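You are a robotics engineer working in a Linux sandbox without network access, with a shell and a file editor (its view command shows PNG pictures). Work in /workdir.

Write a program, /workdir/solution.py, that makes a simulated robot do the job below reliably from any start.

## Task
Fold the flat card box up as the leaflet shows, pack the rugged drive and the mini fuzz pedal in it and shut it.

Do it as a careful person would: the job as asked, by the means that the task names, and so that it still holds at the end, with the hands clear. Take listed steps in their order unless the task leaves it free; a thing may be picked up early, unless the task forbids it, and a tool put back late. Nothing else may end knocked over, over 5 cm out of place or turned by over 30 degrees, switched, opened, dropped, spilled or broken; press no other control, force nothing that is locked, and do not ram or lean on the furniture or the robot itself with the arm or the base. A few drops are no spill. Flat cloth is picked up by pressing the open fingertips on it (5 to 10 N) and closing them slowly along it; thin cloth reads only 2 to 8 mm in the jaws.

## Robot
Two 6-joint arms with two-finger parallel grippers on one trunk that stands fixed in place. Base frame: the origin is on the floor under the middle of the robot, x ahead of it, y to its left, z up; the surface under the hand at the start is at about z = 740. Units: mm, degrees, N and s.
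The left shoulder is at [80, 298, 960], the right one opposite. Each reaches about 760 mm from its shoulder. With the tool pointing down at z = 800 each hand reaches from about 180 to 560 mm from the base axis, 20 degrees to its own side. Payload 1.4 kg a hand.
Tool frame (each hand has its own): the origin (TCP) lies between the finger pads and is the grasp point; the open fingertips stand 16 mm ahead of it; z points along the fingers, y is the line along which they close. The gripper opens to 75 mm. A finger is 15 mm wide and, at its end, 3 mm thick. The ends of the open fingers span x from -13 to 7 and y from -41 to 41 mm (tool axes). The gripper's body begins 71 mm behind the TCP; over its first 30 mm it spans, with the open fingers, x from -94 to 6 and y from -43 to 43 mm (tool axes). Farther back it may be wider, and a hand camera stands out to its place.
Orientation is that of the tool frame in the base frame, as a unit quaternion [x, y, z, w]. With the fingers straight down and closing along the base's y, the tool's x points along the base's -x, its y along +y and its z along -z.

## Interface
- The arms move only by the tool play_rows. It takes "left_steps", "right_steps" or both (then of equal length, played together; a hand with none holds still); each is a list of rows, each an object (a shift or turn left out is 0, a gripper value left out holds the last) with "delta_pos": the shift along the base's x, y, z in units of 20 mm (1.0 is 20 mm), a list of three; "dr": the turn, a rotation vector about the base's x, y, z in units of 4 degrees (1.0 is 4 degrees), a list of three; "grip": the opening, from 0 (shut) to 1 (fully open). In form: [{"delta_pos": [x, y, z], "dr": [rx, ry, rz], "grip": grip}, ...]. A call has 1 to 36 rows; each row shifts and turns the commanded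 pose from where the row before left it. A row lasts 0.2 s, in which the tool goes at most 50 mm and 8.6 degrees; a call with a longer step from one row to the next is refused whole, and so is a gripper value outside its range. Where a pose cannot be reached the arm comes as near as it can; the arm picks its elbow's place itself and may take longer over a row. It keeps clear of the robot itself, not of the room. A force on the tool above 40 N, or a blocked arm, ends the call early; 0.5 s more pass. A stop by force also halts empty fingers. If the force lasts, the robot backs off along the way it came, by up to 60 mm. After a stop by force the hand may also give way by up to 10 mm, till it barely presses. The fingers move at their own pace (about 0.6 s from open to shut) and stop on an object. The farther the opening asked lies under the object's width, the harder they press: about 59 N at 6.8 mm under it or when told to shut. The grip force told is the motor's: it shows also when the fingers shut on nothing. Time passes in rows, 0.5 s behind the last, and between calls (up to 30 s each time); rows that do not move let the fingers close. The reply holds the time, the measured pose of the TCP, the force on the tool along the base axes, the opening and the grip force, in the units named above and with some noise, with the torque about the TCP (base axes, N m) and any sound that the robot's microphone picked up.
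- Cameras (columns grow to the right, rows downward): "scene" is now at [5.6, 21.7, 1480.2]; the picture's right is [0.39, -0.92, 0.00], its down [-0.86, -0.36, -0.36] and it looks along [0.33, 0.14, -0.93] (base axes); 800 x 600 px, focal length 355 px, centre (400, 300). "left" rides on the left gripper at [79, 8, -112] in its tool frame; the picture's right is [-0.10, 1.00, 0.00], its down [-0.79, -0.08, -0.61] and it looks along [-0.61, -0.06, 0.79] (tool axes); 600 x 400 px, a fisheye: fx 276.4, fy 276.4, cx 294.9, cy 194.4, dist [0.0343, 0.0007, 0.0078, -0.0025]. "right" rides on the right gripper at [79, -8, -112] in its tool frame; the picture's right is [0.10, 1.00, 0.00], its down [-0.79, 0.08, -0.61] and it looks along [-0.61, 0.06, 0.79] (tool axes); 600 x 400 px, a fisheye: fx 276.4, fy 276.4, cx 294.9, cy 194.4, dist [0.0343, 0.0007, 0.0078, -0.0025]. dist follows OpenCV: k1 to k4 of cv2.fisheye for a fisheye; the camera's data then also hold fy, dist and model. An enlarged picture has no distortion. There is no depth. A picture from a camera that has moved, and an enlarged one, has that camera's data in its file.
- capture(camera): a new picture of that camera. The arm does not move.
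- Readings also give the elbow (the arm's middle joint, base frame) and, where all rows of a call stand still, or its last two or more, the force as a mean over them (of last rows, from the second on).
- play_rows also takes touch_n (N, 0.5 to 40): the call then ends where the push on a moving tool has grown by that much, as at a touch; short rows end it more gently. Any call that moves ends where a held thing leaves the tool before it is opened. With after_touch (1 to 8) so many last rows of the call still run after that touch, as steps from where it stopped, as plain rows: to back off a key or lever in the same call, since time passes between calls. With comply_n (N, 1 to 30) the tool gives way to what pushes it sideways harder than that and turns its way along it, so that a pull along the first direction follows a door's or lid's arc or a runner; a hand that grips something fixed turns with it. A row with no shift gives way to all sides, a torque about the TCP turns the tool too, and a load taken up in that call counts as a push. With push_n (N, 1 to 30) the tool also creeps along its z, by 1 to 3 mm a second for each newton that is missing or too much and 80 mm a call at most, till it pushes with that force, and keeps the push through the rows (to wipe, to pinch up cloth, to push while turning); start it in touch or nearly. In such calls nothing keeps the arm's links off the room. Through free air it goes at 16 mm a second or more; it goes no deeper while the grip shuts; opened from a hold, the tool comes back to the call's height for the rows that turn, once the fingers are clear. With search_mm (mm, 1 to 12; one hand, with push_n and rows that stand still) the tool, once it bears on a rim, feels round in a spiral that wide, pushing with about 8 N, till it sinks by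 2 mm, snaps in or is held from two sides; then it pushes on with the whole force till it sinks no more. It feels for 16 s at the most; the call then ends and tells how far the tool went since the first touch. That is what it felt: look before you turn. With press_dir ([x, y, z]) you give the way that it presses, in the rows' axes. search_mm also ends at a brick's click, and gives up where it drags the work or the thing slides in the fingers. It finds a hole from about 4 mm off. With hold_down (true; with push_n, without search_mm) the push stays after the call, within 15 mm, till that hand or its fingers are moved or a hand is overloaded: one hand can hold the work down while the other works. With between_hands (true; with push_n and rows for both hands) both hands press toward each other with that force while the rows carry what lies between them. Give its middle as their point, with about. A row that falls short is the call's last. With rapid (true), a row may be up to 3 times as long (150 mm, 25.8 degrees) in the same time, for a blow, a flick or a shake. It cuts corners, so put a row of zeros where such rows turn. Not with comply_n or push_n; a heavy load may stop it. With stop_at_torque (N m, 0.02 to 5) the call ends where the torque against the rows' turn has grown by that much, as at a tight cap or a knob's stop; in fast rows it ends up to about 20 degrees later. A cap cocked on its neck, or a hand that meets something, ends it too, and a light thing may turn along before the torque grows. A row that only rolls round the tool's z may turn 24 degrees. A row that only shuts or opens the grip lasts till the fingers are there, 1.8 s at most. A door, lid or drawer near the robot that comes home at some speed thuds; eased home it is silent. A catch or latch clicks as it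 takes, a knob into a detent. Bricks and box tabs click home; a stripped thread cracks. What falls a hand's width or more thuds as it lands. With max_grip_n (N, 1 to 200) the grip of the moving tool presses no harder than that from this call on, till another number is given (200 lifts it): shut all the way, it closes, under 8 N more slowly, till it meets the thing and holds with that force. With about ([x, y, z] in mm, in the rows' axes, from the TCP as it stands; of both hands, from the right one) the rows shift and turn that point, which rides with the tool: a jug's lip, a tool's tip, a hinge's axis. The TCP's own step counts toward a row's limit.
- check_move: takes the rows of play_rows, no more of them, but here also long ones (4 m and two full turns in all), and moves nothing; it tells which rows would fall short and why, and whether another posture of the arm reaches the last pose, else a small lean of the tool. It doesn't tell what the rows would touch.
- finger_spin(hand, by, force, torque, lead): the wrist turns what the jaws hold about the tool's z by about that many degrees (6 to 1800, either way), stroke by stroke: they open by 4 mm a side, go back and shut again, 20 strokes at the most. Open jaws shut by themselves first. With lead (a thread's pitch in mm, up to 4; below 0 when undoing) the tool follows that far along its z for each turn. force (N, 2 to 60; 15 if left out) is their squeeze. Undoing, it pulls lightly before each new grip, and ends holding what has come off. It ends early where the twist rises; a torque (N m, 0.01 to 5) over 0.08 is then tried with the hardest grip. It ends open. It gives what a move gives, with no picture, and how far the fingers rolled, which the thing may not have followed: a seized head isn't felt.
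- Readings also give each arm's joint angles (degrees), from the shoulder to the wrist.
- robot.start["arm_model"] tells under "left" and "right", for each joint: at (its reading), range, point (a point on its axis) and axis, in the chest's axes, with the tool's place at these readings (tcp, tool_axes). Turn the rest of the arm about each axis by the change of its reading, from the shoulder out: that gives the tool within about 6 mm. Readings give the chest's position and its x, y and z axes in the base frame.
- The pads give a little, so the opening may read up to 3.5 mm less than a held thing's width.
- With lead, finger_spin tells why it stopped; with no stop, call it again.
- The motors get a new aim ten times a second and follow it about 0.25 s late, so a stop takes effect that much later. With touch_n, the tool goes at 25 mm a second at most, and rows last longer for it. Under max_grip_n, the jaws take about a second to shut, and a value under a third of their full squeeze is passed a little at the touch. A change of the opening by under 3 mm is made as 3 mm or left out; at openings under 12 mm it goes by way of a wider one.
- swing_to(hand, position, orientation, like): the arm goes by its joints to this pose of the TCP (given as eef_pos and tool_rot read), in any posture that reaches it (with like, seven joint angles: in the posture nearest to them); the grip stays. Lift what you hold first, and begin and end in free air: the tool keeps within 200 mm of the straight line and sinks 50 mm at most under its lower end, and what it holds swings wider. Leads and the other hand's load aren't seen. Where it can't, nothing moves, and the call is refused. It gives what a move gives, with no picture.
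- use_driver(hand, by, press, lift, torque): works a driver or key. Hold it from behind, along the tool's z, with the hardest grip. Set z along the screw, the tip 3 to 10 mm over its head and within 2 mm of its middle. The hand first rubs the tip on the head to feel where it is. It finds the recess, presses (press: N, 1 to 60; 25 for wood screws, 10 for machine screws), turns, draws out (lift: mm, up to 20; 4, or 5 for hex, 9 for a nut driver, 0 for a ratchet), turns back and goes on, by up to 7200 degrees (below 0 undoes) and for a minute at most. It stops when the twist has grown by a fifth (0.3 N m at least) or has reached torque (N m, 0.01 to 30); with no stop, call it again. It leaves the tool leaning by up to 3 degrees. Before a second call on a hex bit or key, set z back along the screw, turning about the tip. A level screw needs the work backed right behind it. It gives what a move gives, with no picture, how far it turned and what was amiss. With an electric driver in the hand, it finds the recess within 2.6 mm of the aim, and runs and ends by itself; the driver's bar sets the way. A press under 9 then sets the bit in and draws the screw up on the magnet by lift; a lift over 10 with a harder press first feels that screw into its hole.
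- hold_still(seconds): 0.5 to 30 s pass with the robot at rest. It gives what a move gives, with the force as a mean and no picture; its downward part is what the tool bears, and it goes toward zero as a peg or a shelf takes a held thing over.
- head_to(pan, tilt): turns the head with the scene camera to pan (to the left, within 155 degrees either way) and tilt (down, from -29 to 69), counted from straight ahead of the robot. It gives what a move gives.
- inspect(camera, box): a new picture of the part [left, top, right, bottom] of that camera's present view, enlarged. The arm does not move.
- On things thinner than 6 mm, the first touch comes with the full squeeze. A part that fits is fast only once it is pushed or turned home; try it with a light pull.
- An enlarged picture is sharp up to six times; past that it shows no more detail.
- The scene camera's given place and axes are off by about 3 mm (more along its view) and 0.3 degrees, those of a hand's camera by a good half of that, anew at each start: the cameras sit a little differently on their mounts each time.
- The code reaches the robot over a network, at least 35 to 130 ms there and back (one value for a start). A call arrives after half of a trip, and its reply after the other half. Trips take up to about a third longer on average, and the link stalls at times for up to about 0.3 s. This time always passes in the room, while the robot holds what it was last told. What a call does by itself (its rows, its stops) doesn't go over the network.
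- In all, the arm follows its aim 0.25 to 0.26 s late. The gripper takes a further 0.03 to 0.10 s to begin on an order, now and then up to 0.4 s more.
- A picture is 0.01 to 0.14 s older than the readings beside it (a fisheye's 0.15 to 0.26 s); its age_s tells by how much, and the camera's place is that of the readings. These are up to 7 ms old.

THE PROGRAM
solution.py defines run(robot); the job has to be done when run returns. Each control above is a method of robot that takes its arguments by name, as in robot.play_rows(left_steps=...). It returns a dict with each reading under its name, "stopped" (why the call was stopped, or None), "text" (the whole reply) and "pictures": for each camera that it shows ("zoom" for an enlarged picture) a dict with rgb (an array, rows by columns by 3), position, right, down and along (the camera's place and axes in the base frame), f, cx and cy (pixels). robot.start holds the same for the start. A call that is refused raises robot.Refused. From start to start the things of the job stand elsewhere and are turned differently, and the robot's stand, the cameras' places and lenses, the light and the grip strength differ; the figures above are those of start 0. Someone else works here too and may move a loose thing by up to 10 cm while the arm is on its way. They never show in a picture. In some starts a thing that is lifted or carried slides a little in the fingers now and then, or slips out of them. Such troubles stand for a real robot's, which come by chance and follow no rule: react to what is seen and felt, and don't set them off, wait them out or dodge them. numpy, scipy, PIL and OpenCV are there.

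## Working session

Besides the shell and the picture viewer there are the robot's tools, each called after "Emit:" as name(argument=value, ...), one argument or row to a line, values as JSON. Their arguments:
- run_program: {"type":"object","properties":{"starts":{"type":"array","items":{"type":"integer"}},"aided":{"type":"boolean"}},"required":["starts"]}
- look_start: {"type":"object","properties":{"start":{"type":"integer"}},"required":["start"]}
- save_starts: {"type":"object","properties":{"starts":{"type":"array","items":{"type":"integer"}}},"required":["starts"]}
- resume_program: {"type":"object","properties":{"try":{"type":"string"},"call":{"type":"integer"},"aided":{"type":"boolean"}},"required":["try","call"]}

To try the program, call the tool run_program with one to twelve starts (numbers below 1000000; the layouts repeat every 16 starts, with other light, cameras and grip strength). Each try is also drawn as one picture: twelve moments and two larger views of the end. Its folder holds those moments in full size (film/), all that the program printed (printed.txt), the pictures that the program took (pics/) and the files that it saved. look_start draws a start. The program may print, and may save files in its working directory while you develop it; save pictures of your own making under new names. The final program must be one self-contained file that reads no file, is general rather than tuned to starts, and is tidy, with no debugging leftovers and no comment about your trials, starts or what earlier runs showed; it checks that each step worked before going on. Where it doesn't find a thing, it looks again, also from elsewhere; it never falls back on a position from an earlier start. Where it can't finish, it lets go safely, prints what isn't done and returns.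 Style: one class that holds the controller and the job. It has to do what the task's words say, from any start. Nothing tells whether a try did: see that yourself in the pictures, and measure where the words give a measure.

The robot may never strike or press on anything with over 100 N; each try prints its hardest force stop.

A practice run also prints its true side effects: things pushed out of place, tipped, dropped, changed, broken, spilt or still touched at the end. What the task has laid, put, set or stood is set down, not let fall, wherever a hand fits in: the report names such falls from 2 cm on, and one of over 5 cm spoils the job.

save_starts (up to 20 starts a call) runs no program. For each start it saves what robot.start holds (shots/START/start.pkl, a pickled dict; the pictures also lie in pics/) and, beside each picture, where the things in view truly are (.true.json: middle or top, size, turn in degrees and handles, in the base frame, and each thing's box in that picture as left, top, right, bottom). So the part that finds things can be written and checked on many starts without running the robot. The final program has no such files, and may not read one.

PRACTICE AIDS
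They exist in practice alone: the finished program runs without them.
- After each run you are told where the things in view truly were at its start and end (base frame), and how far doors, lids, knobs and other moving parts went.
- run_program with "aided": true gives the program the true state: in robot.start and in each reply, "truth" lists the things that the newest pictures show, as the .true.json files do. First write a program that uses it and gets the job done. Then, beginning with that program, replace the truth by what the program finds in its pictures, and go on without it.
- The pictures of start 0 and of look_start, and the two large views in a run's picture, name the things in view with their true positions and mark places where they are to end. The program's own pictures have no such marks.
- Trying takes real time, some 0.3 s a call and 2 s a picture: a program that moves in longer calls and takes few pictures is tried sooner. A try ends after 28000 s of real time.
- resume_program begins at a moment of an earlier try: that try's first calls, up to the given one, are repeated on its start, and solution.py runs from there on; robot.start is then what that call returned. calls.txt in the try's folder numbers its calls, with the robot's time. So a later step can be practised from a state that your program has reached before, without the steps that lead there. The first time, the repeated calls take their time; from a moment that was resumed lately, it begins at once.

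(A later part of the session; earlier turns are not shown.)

Emit:
run_program(
  starts=[39,40,42,43,36,37,41,44],
  aided=true,
)

```text
start 39: the program ran to its end; ended at 1089 s after 567 calls; force stops 0; side effects: none; picture: runs/126_start39/film.png
truly, at the start (base frame, mm): flat card box middle [468.0, 97.0, 741.0], turned -71.0 degrees; rugged drive middle [626.0, -119.0, 749.0], turned -119.0 degrees; flat card box inside top [470.0, 98.0, 743.0], turned -71.0 degrees; mini fuzz pedal middle [380.0, -175.0, 756.0], turned 94.0 degrees; cleaner bottle cap middle [341.0, -420.0, 748.0], turned 90.0 degrees; folded teal t-shirt middle [464.0, 457.0, 771.0], turned -89.0 degrees; folded teal t-shirt middle [473.0, 462.0, 750.0], turned -91.0 degrees; duster middle [486.0, -344.0, 756.0], its own corners [[472.0, -228.0, 742.0], [413.0, -317.0, 741.0], [402.0, -437.0, 741.0], [554.0, -350.0, 741.0]], 29% lying open; flat card box left front ear middle [345.0, 174.0, 741.0], turned to -0.0 degrees (shut 90.0, open 0.0); caddy middle [464.0, -600.0, 766.0], turned -90.0 degrees; flat card box left side middle [431.0, 204.0, 741.0], turned to 0.0 degrees (shut 90.0, open 0.0); head cleaner bottle middle [595.0, -435.0, 780.0], turned -90.0 degrees; flat card box left back ear middle [513.0, 233.0, 741.0], turned to 0.0 degrees (shut 90.0, open 0.0); swab tube middle [600.0, -315.0, 780.0], turned -90.0 degrees
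truly, at the end (base frame, mm): flat card box middle [382.0, 84.0, 741.0], turned -88.0 degrees; rugged drive middle [375.0, 111.0, 752.0], turned -88.0 degrees; flat card box inside top [384.0, 84.0, 743.0], turned -88.0 degrees; cleaner bottle cap middle [341.0, -420.0, 748.0], turned 90.0 degrees; folded teal t-shirt middle [464.0, 457.0, 771.0], turned -89.0 degrees; flat card box left side middle [378.0, 176.0, 763.0], turned to 89.5 degrees (shut 90.0, open 0.0); flat card box left front ear middle [316.0, 146.0, 763.0], turned to 89.5 degrees (shut 90.0, open 0.0); flat card box left lid wing middle [383.0, 167.0, 770.0], turned to 103.3 degrees (shut 90.0, open 0.0); duster middle [486.0, -344.0, 756.0], its own corners [[472.0, -228.0, 742.0], [413.0, -317.0, 741.0], [402.0, -437.0, 741.0], [554.0, -350.0, 741.0]], 29% lying open; folded teal t-shirt middle [473.0, 462.0, 750.0], turned -91.0 degrees; flat card box wall top middle [318.0, 81.0, 785.0], turned to 90.1 degrees (shut 90.0, open 0.0); flat card box left back ear middle [443.0, 154.0, 763.0], turned to 89.4 degrees (shut 90.0, open 0.0); flat card box lid flap middle [327.0, 82.0, 770.0], turned to 87.5 degrees (shut 90.0, open 0.0); flat card box front wall middle [315.0, 81.0, 763.0], turned to 89.3 degrees (shut 90.0, open 0.0); flat card box inner wall middle [322.0, 82.0, 763.0], turned to 88.9 degrees (shut 90.0, open 0.0); flat card box lid middle [389.0, 84.0, 786.0], turned to 91.7 degrees (shut 90.0, open 0.0)
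truly, parts that move: flat card box left front ear turns from 90 (shut) to 0 (open) degrees: -0 at the start, -34.2 to 143.7 on the way, 89.5 at the end; flat card box left side turns from 90 (shut) to 0 (open) degrees: 0 at the start, 0 to 148 on the way, 89.5 at the end; flat card box left back ear turns from 90 (shut) to 0 (open) degrees: 0 at the start, -34.1 to 165.3 on the way, 89.4 at the end; flat card box wall top turns from 90 (shut) to 0 (open) degrees: -0 at the start, -0.8 to 98.4 on the way, 90.1 at the end; flat card box inner wall turns from 90 (shut) to 0 (open) degrees: 0 at the start, -1.4 to 109.9 on the way, 88.9 at the end; flat card box front wall turns from 90 (shut) to 0 (open) degrees: -0 at the start, -0 to 91.3 on the way, 89.3 at the end; flat card box back wall turns from 90 (shut) to 0 (open) degrees: -0 at the start, -0 to 90.9 on the way, 87 at the end; flat card box right front ear turns from 90 (shut) to 0 (open) degrees: -0 at the start, -69 to 141.1 on the way, 89.5 at the end

start 40: the program ran to its end; ended at 1257 s after 671 calls; force stops 0; side effects: none; picture: runs/126_start40/film.png
truly, at the start (base frame, mm): flat card box middle [286.0, 208.0, 741.0], turned -75.0 degrees; rugged drive middle [450.0, 6.0, 749.0], turned -69.0 degrees; flat card box inside top [288.0, 209.0, 743.0], turned -75.0 degrees; mini fuzz pedal middle [310.0, -26.0, 756.0], turned 112.0 degrees; flat card box left back ear middle [341.0, 340.0, 741.0], turned to 0.0 degrees (shut 90.0, open 0.0); caddy middle [314.0, -450.0, 766.0], turned -90.0 degrees; flat card box left side middle [256.0, 317.0, 741.0], turned to 0.0 degrees (shut 90.0, open 0.0); flat card box back wall middle [371.0, 232.0, 741.0], turned to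 -0.0 degrees (shut 90.0, open 0.0); flat card box left lid wing middle [427.0, 354.0, 741.0], turned to 0.0 degrees (shut 90.0, open 0.0); head cleaner bottle middle [445.0, -285.0, 780.0], turned -90.0 degrees; flat card box lid middle [451.0, 254.0, 741.0], turned to -0.0 degrees (shut 90.0, open 0.0); cleaner bottle cap middle [191.0, -270.0, 748.0], turned 90.0 degrees; flat card box left front ear middle [169.0, 293.0, 741.0], turned to -0.0 degrees (shut 90.0, open 0.0); flat card box front wall middle [201.0, 185.0, 741.0], turned to -0.0 degrees (shut 90.0, open 0.0); duster middle [336.0, -194.0, 756.0], its own corners [[322.0, -78.0, 742.0], [263.0, -167.0, 741.0], [252.0, -287.0, 741.0], [403.0, -201.0, 741.0]], 29% lying open; flat card box wall top middle [177.0, 178.0, 741.0], turned to -0.0 degrees (shut 90.0, open 0.0)
truly, at the end (base frame, mm): flat card box middle [368.0, 104.0, 741.0], turned -85.0 degrees; rugged drive middle [369.0, 137.0, 752.0], turned -86.0 degrees; flat card box inside top [370.0, 104.0, 743.0], turned -85.0 degrees; mini fuzz pedal middle [372.0, 68.0, 759.0], turned 94.0 degrees; cleaner bottle cap middle [191.0, -270.0, 748.0], turned 90.0 degrees; caddy middle [314.0, -450.0, 766.0], turned -90.0 degrees; head cleaner bottle middle [445.0, -285.0, 780.0], turned -90.0 degrees; duster middle [336.0, -194.0, 756.0], its own corners [[322.0, -78.0, 742.0], [263.0, -167.0, 741.0], [252.0, -287.0, 741.0], [403.0, -201.0, 741.0]], 29% lying open; flat card box left side middle [361.0, 195.0, 763.0], turned to 89.7 degrees (shut 90.0, open 0.0); folded teal t-shirt middle [315.0, 607.0, 771.0], turned -89.0 degrees; flat card box left lid wing middle [366.0, 187.0, 769.0], turned to 103.4 degrees (shut 90.0, open 0.0); folded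 teal t-shirt middle [323.0, 612.0, 750.0], turned -91.0 degrees; swab tube middle [450.0, -165.0, 780.0], turned -90.0 degrees; flat card box wall top middle [305.0, 99.0, 785.0], turned to 88.3 degrees (shut 90.0, open 0.0); flat card box left back ear middle [426.0, 176.0, 763.0], turned to 89.7 degrees (shut 90.0, open 0.0); cracked roller middle [275.0, -650.0, 747.0], turned -90.0 degrees
truly, parts that move: flat card box left back ear turns from 90 (shut) to 0 (open) degrees: 0 at the start, -59 to 164.4 on the way, 89.7 at the end; flat card box left side turns from 90 (shut) to 0 (open) degrees: 0 at the start, 0 to 154.9 on the way, 89.7 at the end; flat card box back wall turns from 90 (shut) to 0 (open) degrees: -0 at the start, -0.1 to 90.8 on the way, 87.1 at the end; flat card box left lid wing turns from 90 (shut) to 0 (open) degrees: 0 at the start, -2.5 to 172 on the way, 103.4 at the end; flat card box lid turns from 90 (shut) to 0 (open) degrees: -0 at the start, -0.2 to 92.6 on the way, 92.6 at the end; flat card box left front ear turns from 90 (shut) to 0 (open) degrees: -0 at the start, -59.1 to 145.2 on the way, 89.5 at the end; flat card box front wall turns from 90 (shut) to 0 (open) degrees: -0 at the start, -0.1 to 90.7 on the way, 89.3 at the end; flat card box wall top turns from 90 (shut) to 0 (open) degrees: -0 at the start, -0 to 98.5 on the way, 88.3 at the end

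start 42: the program ran to its end; ended at 989 s after 529 calls; force stops 0; side effects: none; picture: runs/126_start42/film.png
truly, at the start (base frame, mm): flat card box middle [507.0, 239.0, 741.0], turned -146.0 degrees; rugged drive middle [594.0, -88.0, 749.0], turned -5.0 degrees; flat card box inside top [508.0, 237.0, 743.0], turned -146.0 degrees; mini fuzz pedal middle [470.0, -59.0, 756.0], turned -80.0 degrees; cleaner bottle cap middle [391.0, -320.0, 748.0], turned 90.0 degrees; caddy middle [514.0, -500.0, 766.0], turned -90.0 degrees; flat card box right front ear middle [363.0, 250.0, 741.0], turned to -0.0 degrees (shut 90.0, open 0.0); flat card box right side middle [413.0, 175.0, 741.0], turned to 0.0 degrees (shut 90.0, open 0.0); flat card box inner wall middle [430.0, 353.0, 741.0], turned to 0.0 degrees (shut 90.0, open 0.0); flat card box wall top middle [444.0, 333.0, 741.0], turned to 0.0 degrees (shut 90.0, open 0.0); flat card box front wall middle [458.0, 312.0, 741.0], turned to -0.0 degrees (shut 90.0, open 0.0); cracked roller middle [475.0, -700.0, 747.0], turned -90.0 degrees; duster middle [536.0, -244.0, 756.0], its own corners [[522.0, -128.0, 742.0], [463.0, -217.0, 741.0], [452.0, -337.0, 741.0], [603.0, -251.0, 741.0]], 29% lying open; head cleaner bottle middle [645.0, -335.0, 780.0], turned -90.0 degrees; flat card box right back ear middle [463.0, 103.0, 741.0], turned to 0.0 degrees (shut 90.0, open 0.0); flat card box back wall middle [557.0, 166.0, 741.0], turned to 0.0 degrees (shut 90.0, open 0.0)
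truly, at the end (base frame, mm): flat card box middle [390.0, 79.0, 741.0], turned -87.0 degrees; rugged drive middle [381.0, 424.0, 749.0], turned 72.0 degrees; flat card box inside top [392.0, 79.0, 743.0], turned -87.0 degrees; mini fuzz pedal middle [386.0, -208.0, 756.0], turned -75.0 degrees; cleaner bottle cap middle [391.0, -320.0, 748.0], turned 90.0 degrees; flat card box left front ear middle [323.0, 140.0, 764.0], turned to 89.5 degrees (shut 90.0, open 0.0); flat card box left side middle [385.0, 171.0, 763.0], turned to 88.6 degrees (shut 90.0, open 0.0); flat card box wall top middle [327.0, 75.0, 785.0], turned to 80.9 degrees (shut 90.0, open 0.0); flat card box left lid wing middle [515.0, 170.0, 829.0], turned to 103.5 degrees (shut 90.0, open 0.0); flat card box left back ear middle [448.0, 150.0, 763.0], turned to 93.2 degrees (shut 90.0, open 0.0); flat card box front wall middle [323.0, 75.0, 763.0], turned to 89.4 degrees (shut 90.0, open 0.0); flat card box inner wall middle [330.0, 76.0, 764.0], turned to 98.0 degrees (shut 90.0, open 0.0); folded teal t-shirt middle [515.0, 557.0, 771.0], turned -89.0 degrees; duster middle [536.0, -244.0, 756.0], its own corners [[522.0, -128.0, 742.0], [463.0, -217.0, 741.0], [452.0, -337.0, 741.0], [603.0, -251.0, 741.0]], 29% lying open; folded teal t-shirt middle [523.0, 562.0, 750.0], turned -91.0 degrees; caddy middle [514.0, -500.0, 766.0], turned -90.0 degrees
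truly, parts that move: flat card box right front ear turns from 90 (shut) to 0 (open) degrees: -0 at the start, -68.8 to 136.1 on the way, 89.5 at the end; flat card box right side turns from 90 (shut) to 0 (open) degrees: 0 at the start, -0.1 to 157.8 on the way, 90 at the end; flat card box inner wall turns from 90 (shut) to 0 (open) degrees: 0 at the start, -0.9 to 111.3 on the way, 98 at the end; flat card box wall top turns from 90 (shut) to 0 (open) degrees: 0 at the start, -1.1 to 98.5 on the way, 80.9 at the end; flat card box front wall turns from 90 (shut) to 0 (open) degrees: -0 at the start, -1.4 to 92.9 on the way, 89.4 at the end; flat card box right back ear turns from 90 (shut) to 0 (open) degrees: 0 at the start, -68.7 to 167.6 on the way, 96.6 at the end; flat card box back wall turns from 90 (shut) to 0 (open) degrees: 0 at the start, 0 to 90.7 on the way, 45.6 at the end; flat card box left front ear turns from 90 (shut) to 0 (open) degrees: -0 at the start, -35.4 to 143.8 on the way, 89.5 at the end
EXC

start 43: the program ran to its end; ended at 1140 s after 606 calls; force stops 1, the hardest at 40 N; side effects: none; picture: runs/126_start43/film.png
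truly, at the start (base frame, mm): flat card box middle [370.0, 47.0, 741.0], turned -76.0 degrees; rugged drive middle [413.0, -160.0, 749.0], turned -11.0 degrees; flat card box inside top [371.0, 47.0, 743.0], turned -76.0 degrees; mini fuzz pedal middle [298.0, -165.0, 756.0], turned 147.0 degrees; folded teal t-shirt middle [365.0, 457.0, 771.0], turned -89.0 degrees; folded teal t-shirt middle [373.0, 462.0, 750.0], turned -91.0 degrees; duster middle [386.0, -344.0, 756.0], its own corners [[372.0, -228.0, 742.0], [313.0, -317.0, 741.0], [302.0, -437.0, 741.0], [453.0, -351.0, 741.0]], 29% lying open; dust brush middle [500.0, -255.0, 776.0], turned -90.0 degrees; flat card box right front ear middle [309.0, -84.0, 741.0], turned to -0.0 degrees (shut 90.0, open 0.0); swab tube middle [500.0, -315.0, 780.0], turned -90.0 degrees; cleaner bottle cap middle [241.0, -420.0, 748.0], turned 90.0 degrees; flat card box right side middle [397.0, -63.0, 741.0], turned to 0.0 degrees (shut 90.0, open 0.0); head cleaner bottle middle [495.0, -435.0, 780.0], turned -90.0 degrees; flat card box right back ear middle [482.0, -42.0, 741.0], turned to 0.0 degrees (shut 90.0, open 0.0); splicing tape roll middle [550.0, -370.0, 746.0], turned -90.0 degrees; flat card box wall top middle [260.0, 20.0, 741.0], turned to -0.0 degrees (shut 90.0, open 0.0)
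truly, at the end (base frame, mm): flat card box middle [383.0, 73.0, 741.0], turned -88.0 degrees; rugged drive middle [391.0, 102.0, 752.0], turned -88.0 degrees; flat card box inside top [385.0, 73.0, 743.0], turned -88.0 degrees; cleaner bottle cap middle [241.0, -420.0, 748.0], turned 90.0 degrees; folded teal t-shirt middle [365.0, 457.0, 771.0], turned -89.0 degrees; duster middle [386.0, -344.0, 756.0], its own corners [[372.0, -228.0, 742.0], [313.0, -317.0, 741.0], [302.0, -437.0, 741.0], [453.0, -351.0, 741.0]], 29% lying open; folded teal t-shirt middle [373.0, 462.0, 750.0], turned -91.0 degrees; head cleaner bottle middle [495.0, -435.0, 780.0], turned -90.0 degrees; swab tube middle [500.0, -315.0, 780.0], turned -90.0 degrees; flat card box left side middle [380.0, 164.0, 763.0], turned to 89.6 degrees (shut 90.0, open 0.0); flat card box left front ear middle [317.0, 134.0, 763.0], turned to 89.5 degrees (shut 90.0, open 0.0); flat card box left lid wing middle [384.0, 156.0, 768.0], turned to 103.4 degrees (shut 90.0, open 0.0); dust brush middle [500.0, -255.0, 776.0], turned -90.0 degrees; caddy middle [364.0, -600.0, 766.0], turned -90.0 degrees; flat card box wall top middle [320.0, 70.0, 785.0], turned to 86.3 degrees (shut 90.0, open 0.0); flat card box left back ear middle [444.0, 142.0, 763.0], turned to 90.1 degrees (shut 90.0, open 0.0)
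truly, parts that move: flat card box right front ear turns from 90 (shut) to 0 (open) degrees: -0 at the start, -43.8 to 147.5 on the way, 89.5 at the end; flat card box right side turns from 90 (shut) to 0 (open) degrees: 0 at the start, 0 to 150.7 on the way, 89.6 at the end; flat card box right back ear turns from 90 (shut) to 0 (open) degrees: 0 at the start, -43.7 to 164.4 on the way, 90.1 at the end; flat card box wall top turns from 90 (shut) to 0 (open) degrees: -0 at the start, -0 to 98.4 on the way, 86.3 at the end; flat card box left side turns from 90 (shut) to 0 (open) degrees: 0 at the start, 0 to 158.1 on the way, 89.6 at the end; flat card box left front ear turns from 90 (shut) to 0 (open) degrees: -0 at the start, -70 to 145.9 on the way, 89.5 at the end; flat card box left back ear turns from 90 (shut) to 0 (open) degrees: 0 at the start, -69.9 to 162.1 on the way, 90.1 at the end; flat card box back wall turns from 90 (shut) to 0 (open) degrees: -0 at the start, -0.4 to 90.8 on the way, 87.2 at the end

start 36: the program ran to its end; ended at 1096 s after 579 calls; force stops 0; side effects: none; picture: runs/126_start36/film.png
truly, at the start (base frame, mm): flat card box middle [450.0, 192.0, 741.0], turned -122.0 degrees; rugged drive middle [566.0, -74.0, 749.0], turned 15.0 degrees; flat card box inside top [451.0, 191.0, 743.0], turned -122.0 degrees; mini fuzz pedal middle [439.0, -42.0, 756.0], turned 58.0 degrees; flat card box inner wall middle [333.0, 264.0, 741.0], turned to 0.0 degrees (shut 90.0, open 0.0); flat card box wall top middle [354.0, 251.0, 741.0], turned to 0.0 degrees (shut 90.0, open 0.0); flat card box front wall middle [375.0, 238.0, 741.0], turned to -0.0 degrees (shut 90.0, open 0.0); flat card box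 right front ear middle [314.0, 143.0, 741.0], turned to -0.0 degrees (shut 90.0, open 0.0); flat card box left front ear middle [432.0, 335.0, 741.0], turned to 0.0 degrees (shut 90.0, open 0.0); flat card box right side middle [391.0, 95.0, 741.0], turned to 0.0 degrees (shut 90.0, open 0.0); cleaner bottle cap middle [341.0, -320.0, 748.0], turned 90.0 degrees; flat card box left side middle [509.0, 288.0, 741.0], turned to 0.0 degrees (shut 90.0, open 0.0); flat card box back wall middle [525.0, 145.0, 741.0], turned to 0.0 degrees (shut 90.0, open 0.0); flat card box right back ear middle [465.0, 50.0, 741.0], turned to 0.0 degrees (shut 90.0, open 0.0); flat card box left back ear middle [584.0, 242.0, 741.0], turned to 0.0 degrees (shut 90.0, open 0.0); caddy middle [464.0, -500.0, 766.0], turned -90.0 degrees
truly, at the end (base frame, mm): flat card box middle [382.0, 75.0, 741.0], turned -86.0 degrees; rugged drive middle [385.0, 107.0, 752.0], turned 94.0 degrees; flat card box inside top [384.0, 75.0, 743.0], turned -86.0 degrees; cleaner bottle cap middle [341.0, -320.0, 748.0], turned 90.0 degrees; flat card box left side middle [376.0, 167.0, 763.0], turned to 89.9 degrees (shut 90.0, open 0.0); flat card box left lid wing middle [381.0, 159.0, 768.0], turned to 103.4 degrees (shut 90.0, open 0.0); flat card box left front ear middle [314.0, 135.0, 763.0], turned to 89.5 degrees (shut 90.0, open 0.0); folded teal t-shirt middle [464.0, 557.0, 771.0], turned -89.0 degrees; duster middle [486.0, -244.0, 755.0], its own corners [[472.0, -128.0, 742.0], [413.0, -217.0, 741.0], [402.0, -337.0, 741.0], [554.0, -250.0, 741.0]], 29% lying open; folded teal t-shirt middle [473.0, 562.0, 750.0], turned -91.0 degrees; caddy middle [464.0, -500.0, 766.0], turned -90.0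 degrees; flat card box left back ear middle [440.0, 147.0, 763.0], turned to 90.3 degrees (shut 90.0, open 0.0); flat card box wall top middle [319.0, 71.0, 785.0], turned to 90.4 degrees (shut 90.0, open 0.0); flat card box front wall middle [315.0, 71.0, 763.0], turned to 89.3 degrees (shut 90.0, open 0.0); flat card box lid flap middle [327.0, 71.0, 766.0], turned to 86.1 degrees (shut 90.0, open 0.0); flat card box inner wall middle [322.0, 71.0, 763.0], turned to 88.7 degrees (shut 90.0, open 0.0)
truly, parts that move: flat card box inner wall turns from 90 (shut) to 0 (open) degrees: 0 at the start, -0.8 to 110.4 on the way, 88.7 at the end; flat card box wall top turns from 90 (shut) to 0 (open) degrees: 0 at the start, -0.2 to 98.8 on the way, 90.4 at the end; flat card box front wall turns from 90 (shut) to 0 (open) degrees: -0 at the start, -0 to 90.9 on the way, 89.3 at the end; flat card box right front ear turns from 90 (shut) to 0 (open) degrees: -0 at the start, -71.5 to 142.7 on the way, 89.5 at the end; flat card box left front ear turns from 90 (shut) to 0 (open) degrees: 0 at the start, -66.8 to 147.6 on the way, 89.5 at the end; flat card box right side turns from 90 (shut) to 0 (open) degrees: 0 at the start, -0.1 to 158.6 on the way, 90.2 at the end; flat card box left side turns from 90 (shut) to 0 (open) degrees: 0 at the start, 0 to 157.3 on the way, 89.9 at the end; flat card box back wall turns from 90 (shut) to 0 (open) degrees: 0 at the start, -0.2 to 90.8 on the way, 87.2 at the end

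start 37: the program ran to its end; ended at 1140 s after 600 calls; force stops 0; side effects: none; picture: runs/126_start37/film.png
truly, at the start (base frame, mm): flat card box middle [464.0, 283.0, 741.0], turned -90.0 degrees; rugged drive middle [615.0, 0.0, 749.0], turned 123.0 degrees; flat card box inside top [466.0, 283.0, 743.0], turned -90.0 degrees; mini fuzz pedal middle [457.0, 43.0, 756.0], turned 91.0 degrees; cleaner bottle cap middle [341.0, -270.0, 748.0], turned 90.0 degrees; flat card box inner wall middle [326.0, 282.0, 741.0], turned to 0.0 degrees (shut 90.0, open 0.0); flat card box wall top middle [351.0, 282.0, 741.0], turned to -0.0 degrees (shut 90.0, open 0.0); flat card box front wall middle [376.0, 282.0, 741.0], turned to -0.0 degrees (shut 90.0, open 0.0); flat card box right front ear middle [374.0, 169.0, 741.0], turned to -0.0 degrees (shut 90.0, open 0.0); flat card box left front ear middle [373.0, 395.0, 741.0], turned to -0.0 degrees (shut 90.0, open 0.0); caddy middle [464.0, -450.0, 766.0], turned -90.0 degrees; flat card box right side middle [464.0, 169.0, 741.0], turned to 0.0 degrees (shut 90.0, open 0.0); flat card box left side middle [464.0, 396.0, 741.0], turned to 0.0 degrees (shut 90.0, open 0.0); duster middle [486.0, -194.0, 756.0], its own corners [[472.0, -78.0, 742.0], [413.0, -167.0, 741.0], [402.0, -287.0, 741.0], [554.0, -200.0, 741.0]], 29% lying open; flat card box back wall middle [552.0, 283.0, 741.0], turned to -0.0 degrees (shut 90.0, open 0.0); head cleaner bottle middle [595.0, -285.0, 780.0], turned -90.0 degrees
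truly, at the end (base frame, mm): flat card box middle [367.0, 102.0, 741.0], turned -85.0 degrees; rugged drive middle [367.0, 134.0, 752.0], turned 95.0 degrees; flat card box inside top [369.0, 102.0, 743.0], turned -85.0 degrees; cleaner bottle cap middle [341.0, -270.0, 748.0], turned 90.0 degrees; flat card box left side middle [359.0, 193.0, 763.0], turned to 90.0 degrees (shut 90.0, open 0.0); flat card box left lid wing middle [364.0, 185.0, 767.0], turned to 103.4 degrees (shut 90.0, open 0.0); flat card box wall top middle [304.0, 96.0, 785.0], turned to 88.6 degrees (shut 90.0, open 0.0); caddy middle [464.0, -450.0, 766.0], turned -90.0 degrees; flat card box front wall middle [300.0, 96.0, 763.0], turned to 89.3 degrees (shut 90.0, open 0.0); flat card box lid flap middle [312.0, 97.0, 764.0], turned to 85.3 degrees (shut 90.0, open 0.0); flat card box lid middle [374.0, 102.0, 783.0], turned to 94.2 degrees (shut 90.0, open 0.0); duster middle [486.0, -194.0, 755.0], its own corners [[472.0, -78.0, 742.0], [413.0, -167.0, 741.0], [402.0, -287.0, 741.0], [553.0, -200.0, 741.0]], 29% lying open; folded teal t-shirt middle [464.0, 607.0, 771.0], turned -89.0 degrees; folded teal t-shirt middle [473.0, 612.0, 750.0], turned -91.0 degrees; flat card box back wall middle [434.0, 108.0, 763.0], turned to 87.2 degrees (shut 90.0, open 0.0); cracked roller middle [425.0, -650.0, 747.0], turned -90.0 degrees
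truly, parts that move: flat card box inner wall turns from 90 (shut) to 0 (open) degrees: 0 at the start, 0 to 110.6 on the way, 90.4 at the end; flat card box wall top turns from 90 (shut) to 0 (open) degrees: -0 at the start, -0.1 to 98.6 on the way, 88.6 at the end; flat card box front wall turns from 90 (shut) to 0 (open) degrees: -0 at the start, -0 to 92.1 on the way, 89.3 at the end; flat card box right front ear turns from 90 (shut) to 0 (open) degrees: -0 at the start, -51.8 to 142.8 on the way, 89.5 at the end; flat card box left front ear turns from 90 (shut) to 0 (open) degrees: -0 at the start, -69.1 to 138.1 on the way, 89.5 at the end; flat card box right side turns from 90 (shut) to 0 (open) degrees: 0 at the start, -0.1 to 152.9 on the way, 89.7 at the end; flat card box left side turns from 90 (shut) to 0 (open) degrees: 0 at the start, 0 to 157.9 on the way, 90 at the end; flat card box back wall turns from 90 (shut) to 0 (open) degrees: -0 at the start, -0 to 90.8 on the way, 87.2 at the end

start 41: the program ran to its end; ended at 1092 s after 599 calls; force stops 1, the hardest at 40 N; side effects: none; picture: runs/126_start41/film.png
truly, at the start (base frame, mm): flat card box middle [394.0, 47.0, 741.0], turned -71.0 degrees; rugged drive middle [507.0, -165.0, 749.0], turned 179.0 degrees; flat card box inside top [396.0, 48.0, 743.0], turned -71.0 degrees; mini fuzz pedal middle [299.0, -156.0, 756.0], turned -137.0 degrees; flat card box left front ear middle [272.0, 124.0, 741.0], turned to -0.0 degrees (shut 90.0, open 0.0); flat card box left side middle [357.0, 154.0, 741.0], turned to 0.0 degrees (shut 90.0, open 0.0); flat card box front wall middle [311.0, 18.0, 741.0], turned to -0.0 degrees (shut 90.0, open 0.0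); flat card box wall top middle [287.0, 10.0, 741.0], turned to -0.0 degrees (shut 90.0, open 0.0); flat card box inner wall middle [264.0, 2.0, 741.0], turned to -0.0 degrees (shut 90.0, open 0.0); flat card box left back ear middle [440.0, 183.0, 741.0], turned to 0.0 degrees (shut 90.0, open 0.0); flat card box back wall middle [478.0, 77.0, 741.0], turned to -0.0 degrees (shut 90.0, open 0.0); flat card box right front ear middle [346.0, -89.0, 741.0], turned to -0.0 degrees (shut 90.0, open 0.0); flat card box right side middle [431.0, -59.0, 741.0], turned to 0.0 degrees (shut 90.0, open 0.0); flat card box left lid wing middle [525.0, 202.0, 741.0], turned to 0.0 degrees (shut 90.0, open 0.0); flat card box right back ear middle [514.0, -30.0, 741.0], turned to 0.0 degrees (shut 90.0, open 0.0); flat card box lid middle [556.0, 104.0, 741.0], turned to -0.0 degrees (shut 90.0, open 0.0)
truly, at the end (base frame, mm): flat card box middle [383.0, 79.0, 741.0], turned -85.0 degrees; rugged drive middle [380.0, 104.0, 752.0], turned -86.0 degrees; flat card box inside top [385.0, 79.0, 743.0], turned -85.0 degrees; cleaner bottle cap middle [241.0, -420.0, 748.0], turned 90.0 degrees; folded teal t-shirt middle [365.0, 457.0, 771.0], turned -89.0 degrees; duster middle [386.0, -344.0, 756.0], its own corners [[372.0, -228.0, 742.0], [313.0, -317.0, 741.0], [302.0, -437.0, 741.0], [453.0, -351.0, 741.0]], 29% lying open; folded teal t-shirt middle [373.0, 462.0, 750.0], turned -91.0 degrees; head cleaner bottle middle [495.0, -435.0, 780.0], turned -90.0 degrees; swab tube middle [500.0, -315.0, 780.0], turned -90.0 degrees; flat card box left side middle [376.0, 170.0, 763.0], turned to 89.6 degrees (shut 90.0, open 0.0); flat card box left front ear middle [315.0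, 138.0, 763.0], turned to 89.5 degrees (shut 90.0, open 0.0); flat card box left lid wing middle [381.0, 162.0, 767.0], turned to 103.0 degrees (shut 90.0, open 0.0); dust brush middle [500.0, -255.0, 776.0], turned -90.0 degrees; caddy middle [364.0, -600.0, 766.0], turned -90.0 degrees; flat card box wall top middle [320.0, 74.0, 785.0], turned to 88.6 degrees (shut 90.0, open 0.0); flat card box left back ear middle [441.0, 151.0, 763.0], turned to 89.3 degrees (shut 90.0, open 0.0)
truly, parts that move: flat card box left front ear turns from 90 (shut) to 0 (open) degrees: -0 at the start, -53.1 to 147.1 on the way, 89.5 at the end; flat card box left side turns from 90 (shut) to 0 (open) degrees: 0 at the start, 0 to 153.3 on the way, 89.6 at the end; flat card box front wall turns from 90 (shut) to 0 (open) degrees: -0 at the start, -0.2 to 90.7 on the way, 89.3 at the end; flat card box wall top turns from 90 (shut) to 0 (open) degrees: -0 at the start, -0 to 98.4 on the way, 88.6 at the end; flat card box inner wall turns from 90 (shut) to 0 (open) degrees: -0 at the start, -0 to 110 on the way, 90.4 at the end; flat card box left back ear turns from 90 (shut) to 0 (open) degrees: 0 at the start, -53.1 to 162.5 on the way, 89.3 at the end; flat card box back wall turns from 90 (shut) to 0 (open) degrees: -0 at the start, -0.1 to 90.8 on the way, 87.2 at the end; flat card box right front ear turns from 90 (shut) to 0 (open) degrees: -0 at the start, -70.9 to 142.9 on the way, 89.5 at the end

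start 44: the program ran to its end; ended at 1009 s after 510 calls; force stops 0; side effects: none; picture: runs/126_start44/film.png
truly, at the start (base frame, mm): flat card box middle [441.0, 22.0, 741.0], turned -90.0 degrees; rugged drive middle [571.0, -219.0, 749.0], turned 153.0 degrees; flat card box inside top [443.0, 22.0, 743.0], turned -90.0 degrees; mini fuzz pedal middle [374.0, -228.0, 756.0], turned 29.0 degrees; flat card box left front ear middle [350.0, 135.0, 741.0], turned to -0.0 degrees (shut 90.0, open 0.0); flat card box wall top middle [328.0, 22.0, 741.0], turned to -0.0 degrees (shut 90.0, open 0.0); flat card box front wall middle [353.0, 22.0, 741.0], turned to -0.0 degrees (shut 90.0, open 0.0); flat card box inner wall middle [303.0, 22.0, 741.0], turned to -0.0 degrees (shut 90.0, open 0.0); flat card box left side middle [441.0, 135.0, 741.0], turned to 0.0 degrees (shut 90.0, open 0.0); flat card box right front ear middle [351.0, -91.0, 741.0], turned to -0.0 degrees (shut 90.0, open 0.0); flat card box right side middle [441.0, -91.0, 741.0], turned to 0.0 degrees (shut 90.0, open 0.0); flat card box left back ear middle [528.0, 135.0, 741.0], turned to 0.0 degrees (shut 90.0, open 0.0); flat card box back wall middle [529.0, 22.0, 741.0], turned to -0.0 degrees (shut 90.0, open 0.0); duster middle [486.0, -394.0, 756.0], its own corners [[472.0, -278.0, 742.0], [413.0, -367.0, 741.0], [402.0, -487.0, 741.0], [553.0, -401.0, 741.0]], 29% lying open; cleaner bottle cap middle [341.0, -470.0, 748.0], turned 90.0 degrees; flat card box right back ear middle [529.0, -91.0, 741.0], turned to 0.0 degrees (shut 90.0, open 0.0)
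truly, at the end (base frame, mm): flat card box middle [388.0, 73.0, 741.0], turned -88.0 degrees; rugged drive middle [396.0, 103.0, 752.0], turned 91.0 degrees; flat card box inside top [389.0, 73.0, 743.0], turned -88.0 degrees; cleaner bottle cap middle [341.0, -470.0, 748.0], turned 90.0 degrees; folded teal t-shirt middle [465.0, 407.0, 771.0], turned -89.0 degrees; folded teal t-shirt middle [473.0, 412.0, 750.0], turned -91.0 degrees; duster middle [486.0, -394.0, 756.0], its own corners [[472.0, -278.0, 742.0], [413.0, -367.0, 741.0], [402.0, -487.0, 741.0], [553.0, -401.0, 741.0]], 29% lying open; flat card box left side middle [385.0, 165.0, 763.0], turned to 89.9 degrees (shut 90.0, open 0.0); flat card box left front ear middle [322.0, 135.0, 763.0], turned to 89.5 degrees (shut 90.0, open 0.0); flat card box left lid wing middle [389.0, 157.0, 770.0], turned to 103.4 degrees (shut 90.0, open 0.0); flat card box wall top middle [324.0, 71.0, 784.0], turned to 94.8 degrees (shut 90.0, open 0.0); flat card box left back ear middle [449.0, 142.0, 763.0], turned to 90.0 degrees (shut 90.0, open 0.0); flat card box lid flap middle [332.0, 71.0, 770.0], turned to 87.5 degrees (shut 90.0, open 0.0); flat card box front wall middle [321.0, 71.0, 763.0], turned to 89.4 degrees (shut 90.0, open 0.0); flat card box inner wall middle [328.0, 71.0, 763.0], turned to 84.2 degrees (shut 90.0, open 0.0); flat card box lid middle [395.0, 73.0, 786.0], turned to 91.7 degrees (shut 90.0, open 0.0)
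truly, parts that move: flat card box left front ear turns from 90 (shut) to 0 (open) degrees: -0 at the start, -69.2 to 141.9 on the way, 89.5 at the end; flat card box wall top turns from 90 (shut) to 0 (open) degrees: -0 at the start, -0 to 98.9 on the way, 94.8 at the end; flat card box front wall turns from 90 (shut) to 0 (open) degrees: -0 at the start, -0 to 90.9 on the way, 89.4 at the end; flat card box inner wall turns from 90 (shut) to 0 (open) degrees: -0 at the start, -0 to 111 on the way, 84.2 at the end; flat card box left side turns from 90 (shut) to 0 (open) degrees: 0 at the start, 0 to 157.9 on the way, 89.9 at the end; flat card box right front ear turns from 90 (shut) to 0 (open) degrees: -0 at the start, -71.8 to 143.5 on the way, 89.6 at the end; flat card box right side turns from 90 (shut) to 0 (open) degrees: 0 at the start, 0 to 158.7 on the way, 90.3 at the end; flat card box left back ear turns from 90 (shut) to 0 (open) degrees: 0 at the start, -69.2 to 162.4 on the way, 90 at the end
```

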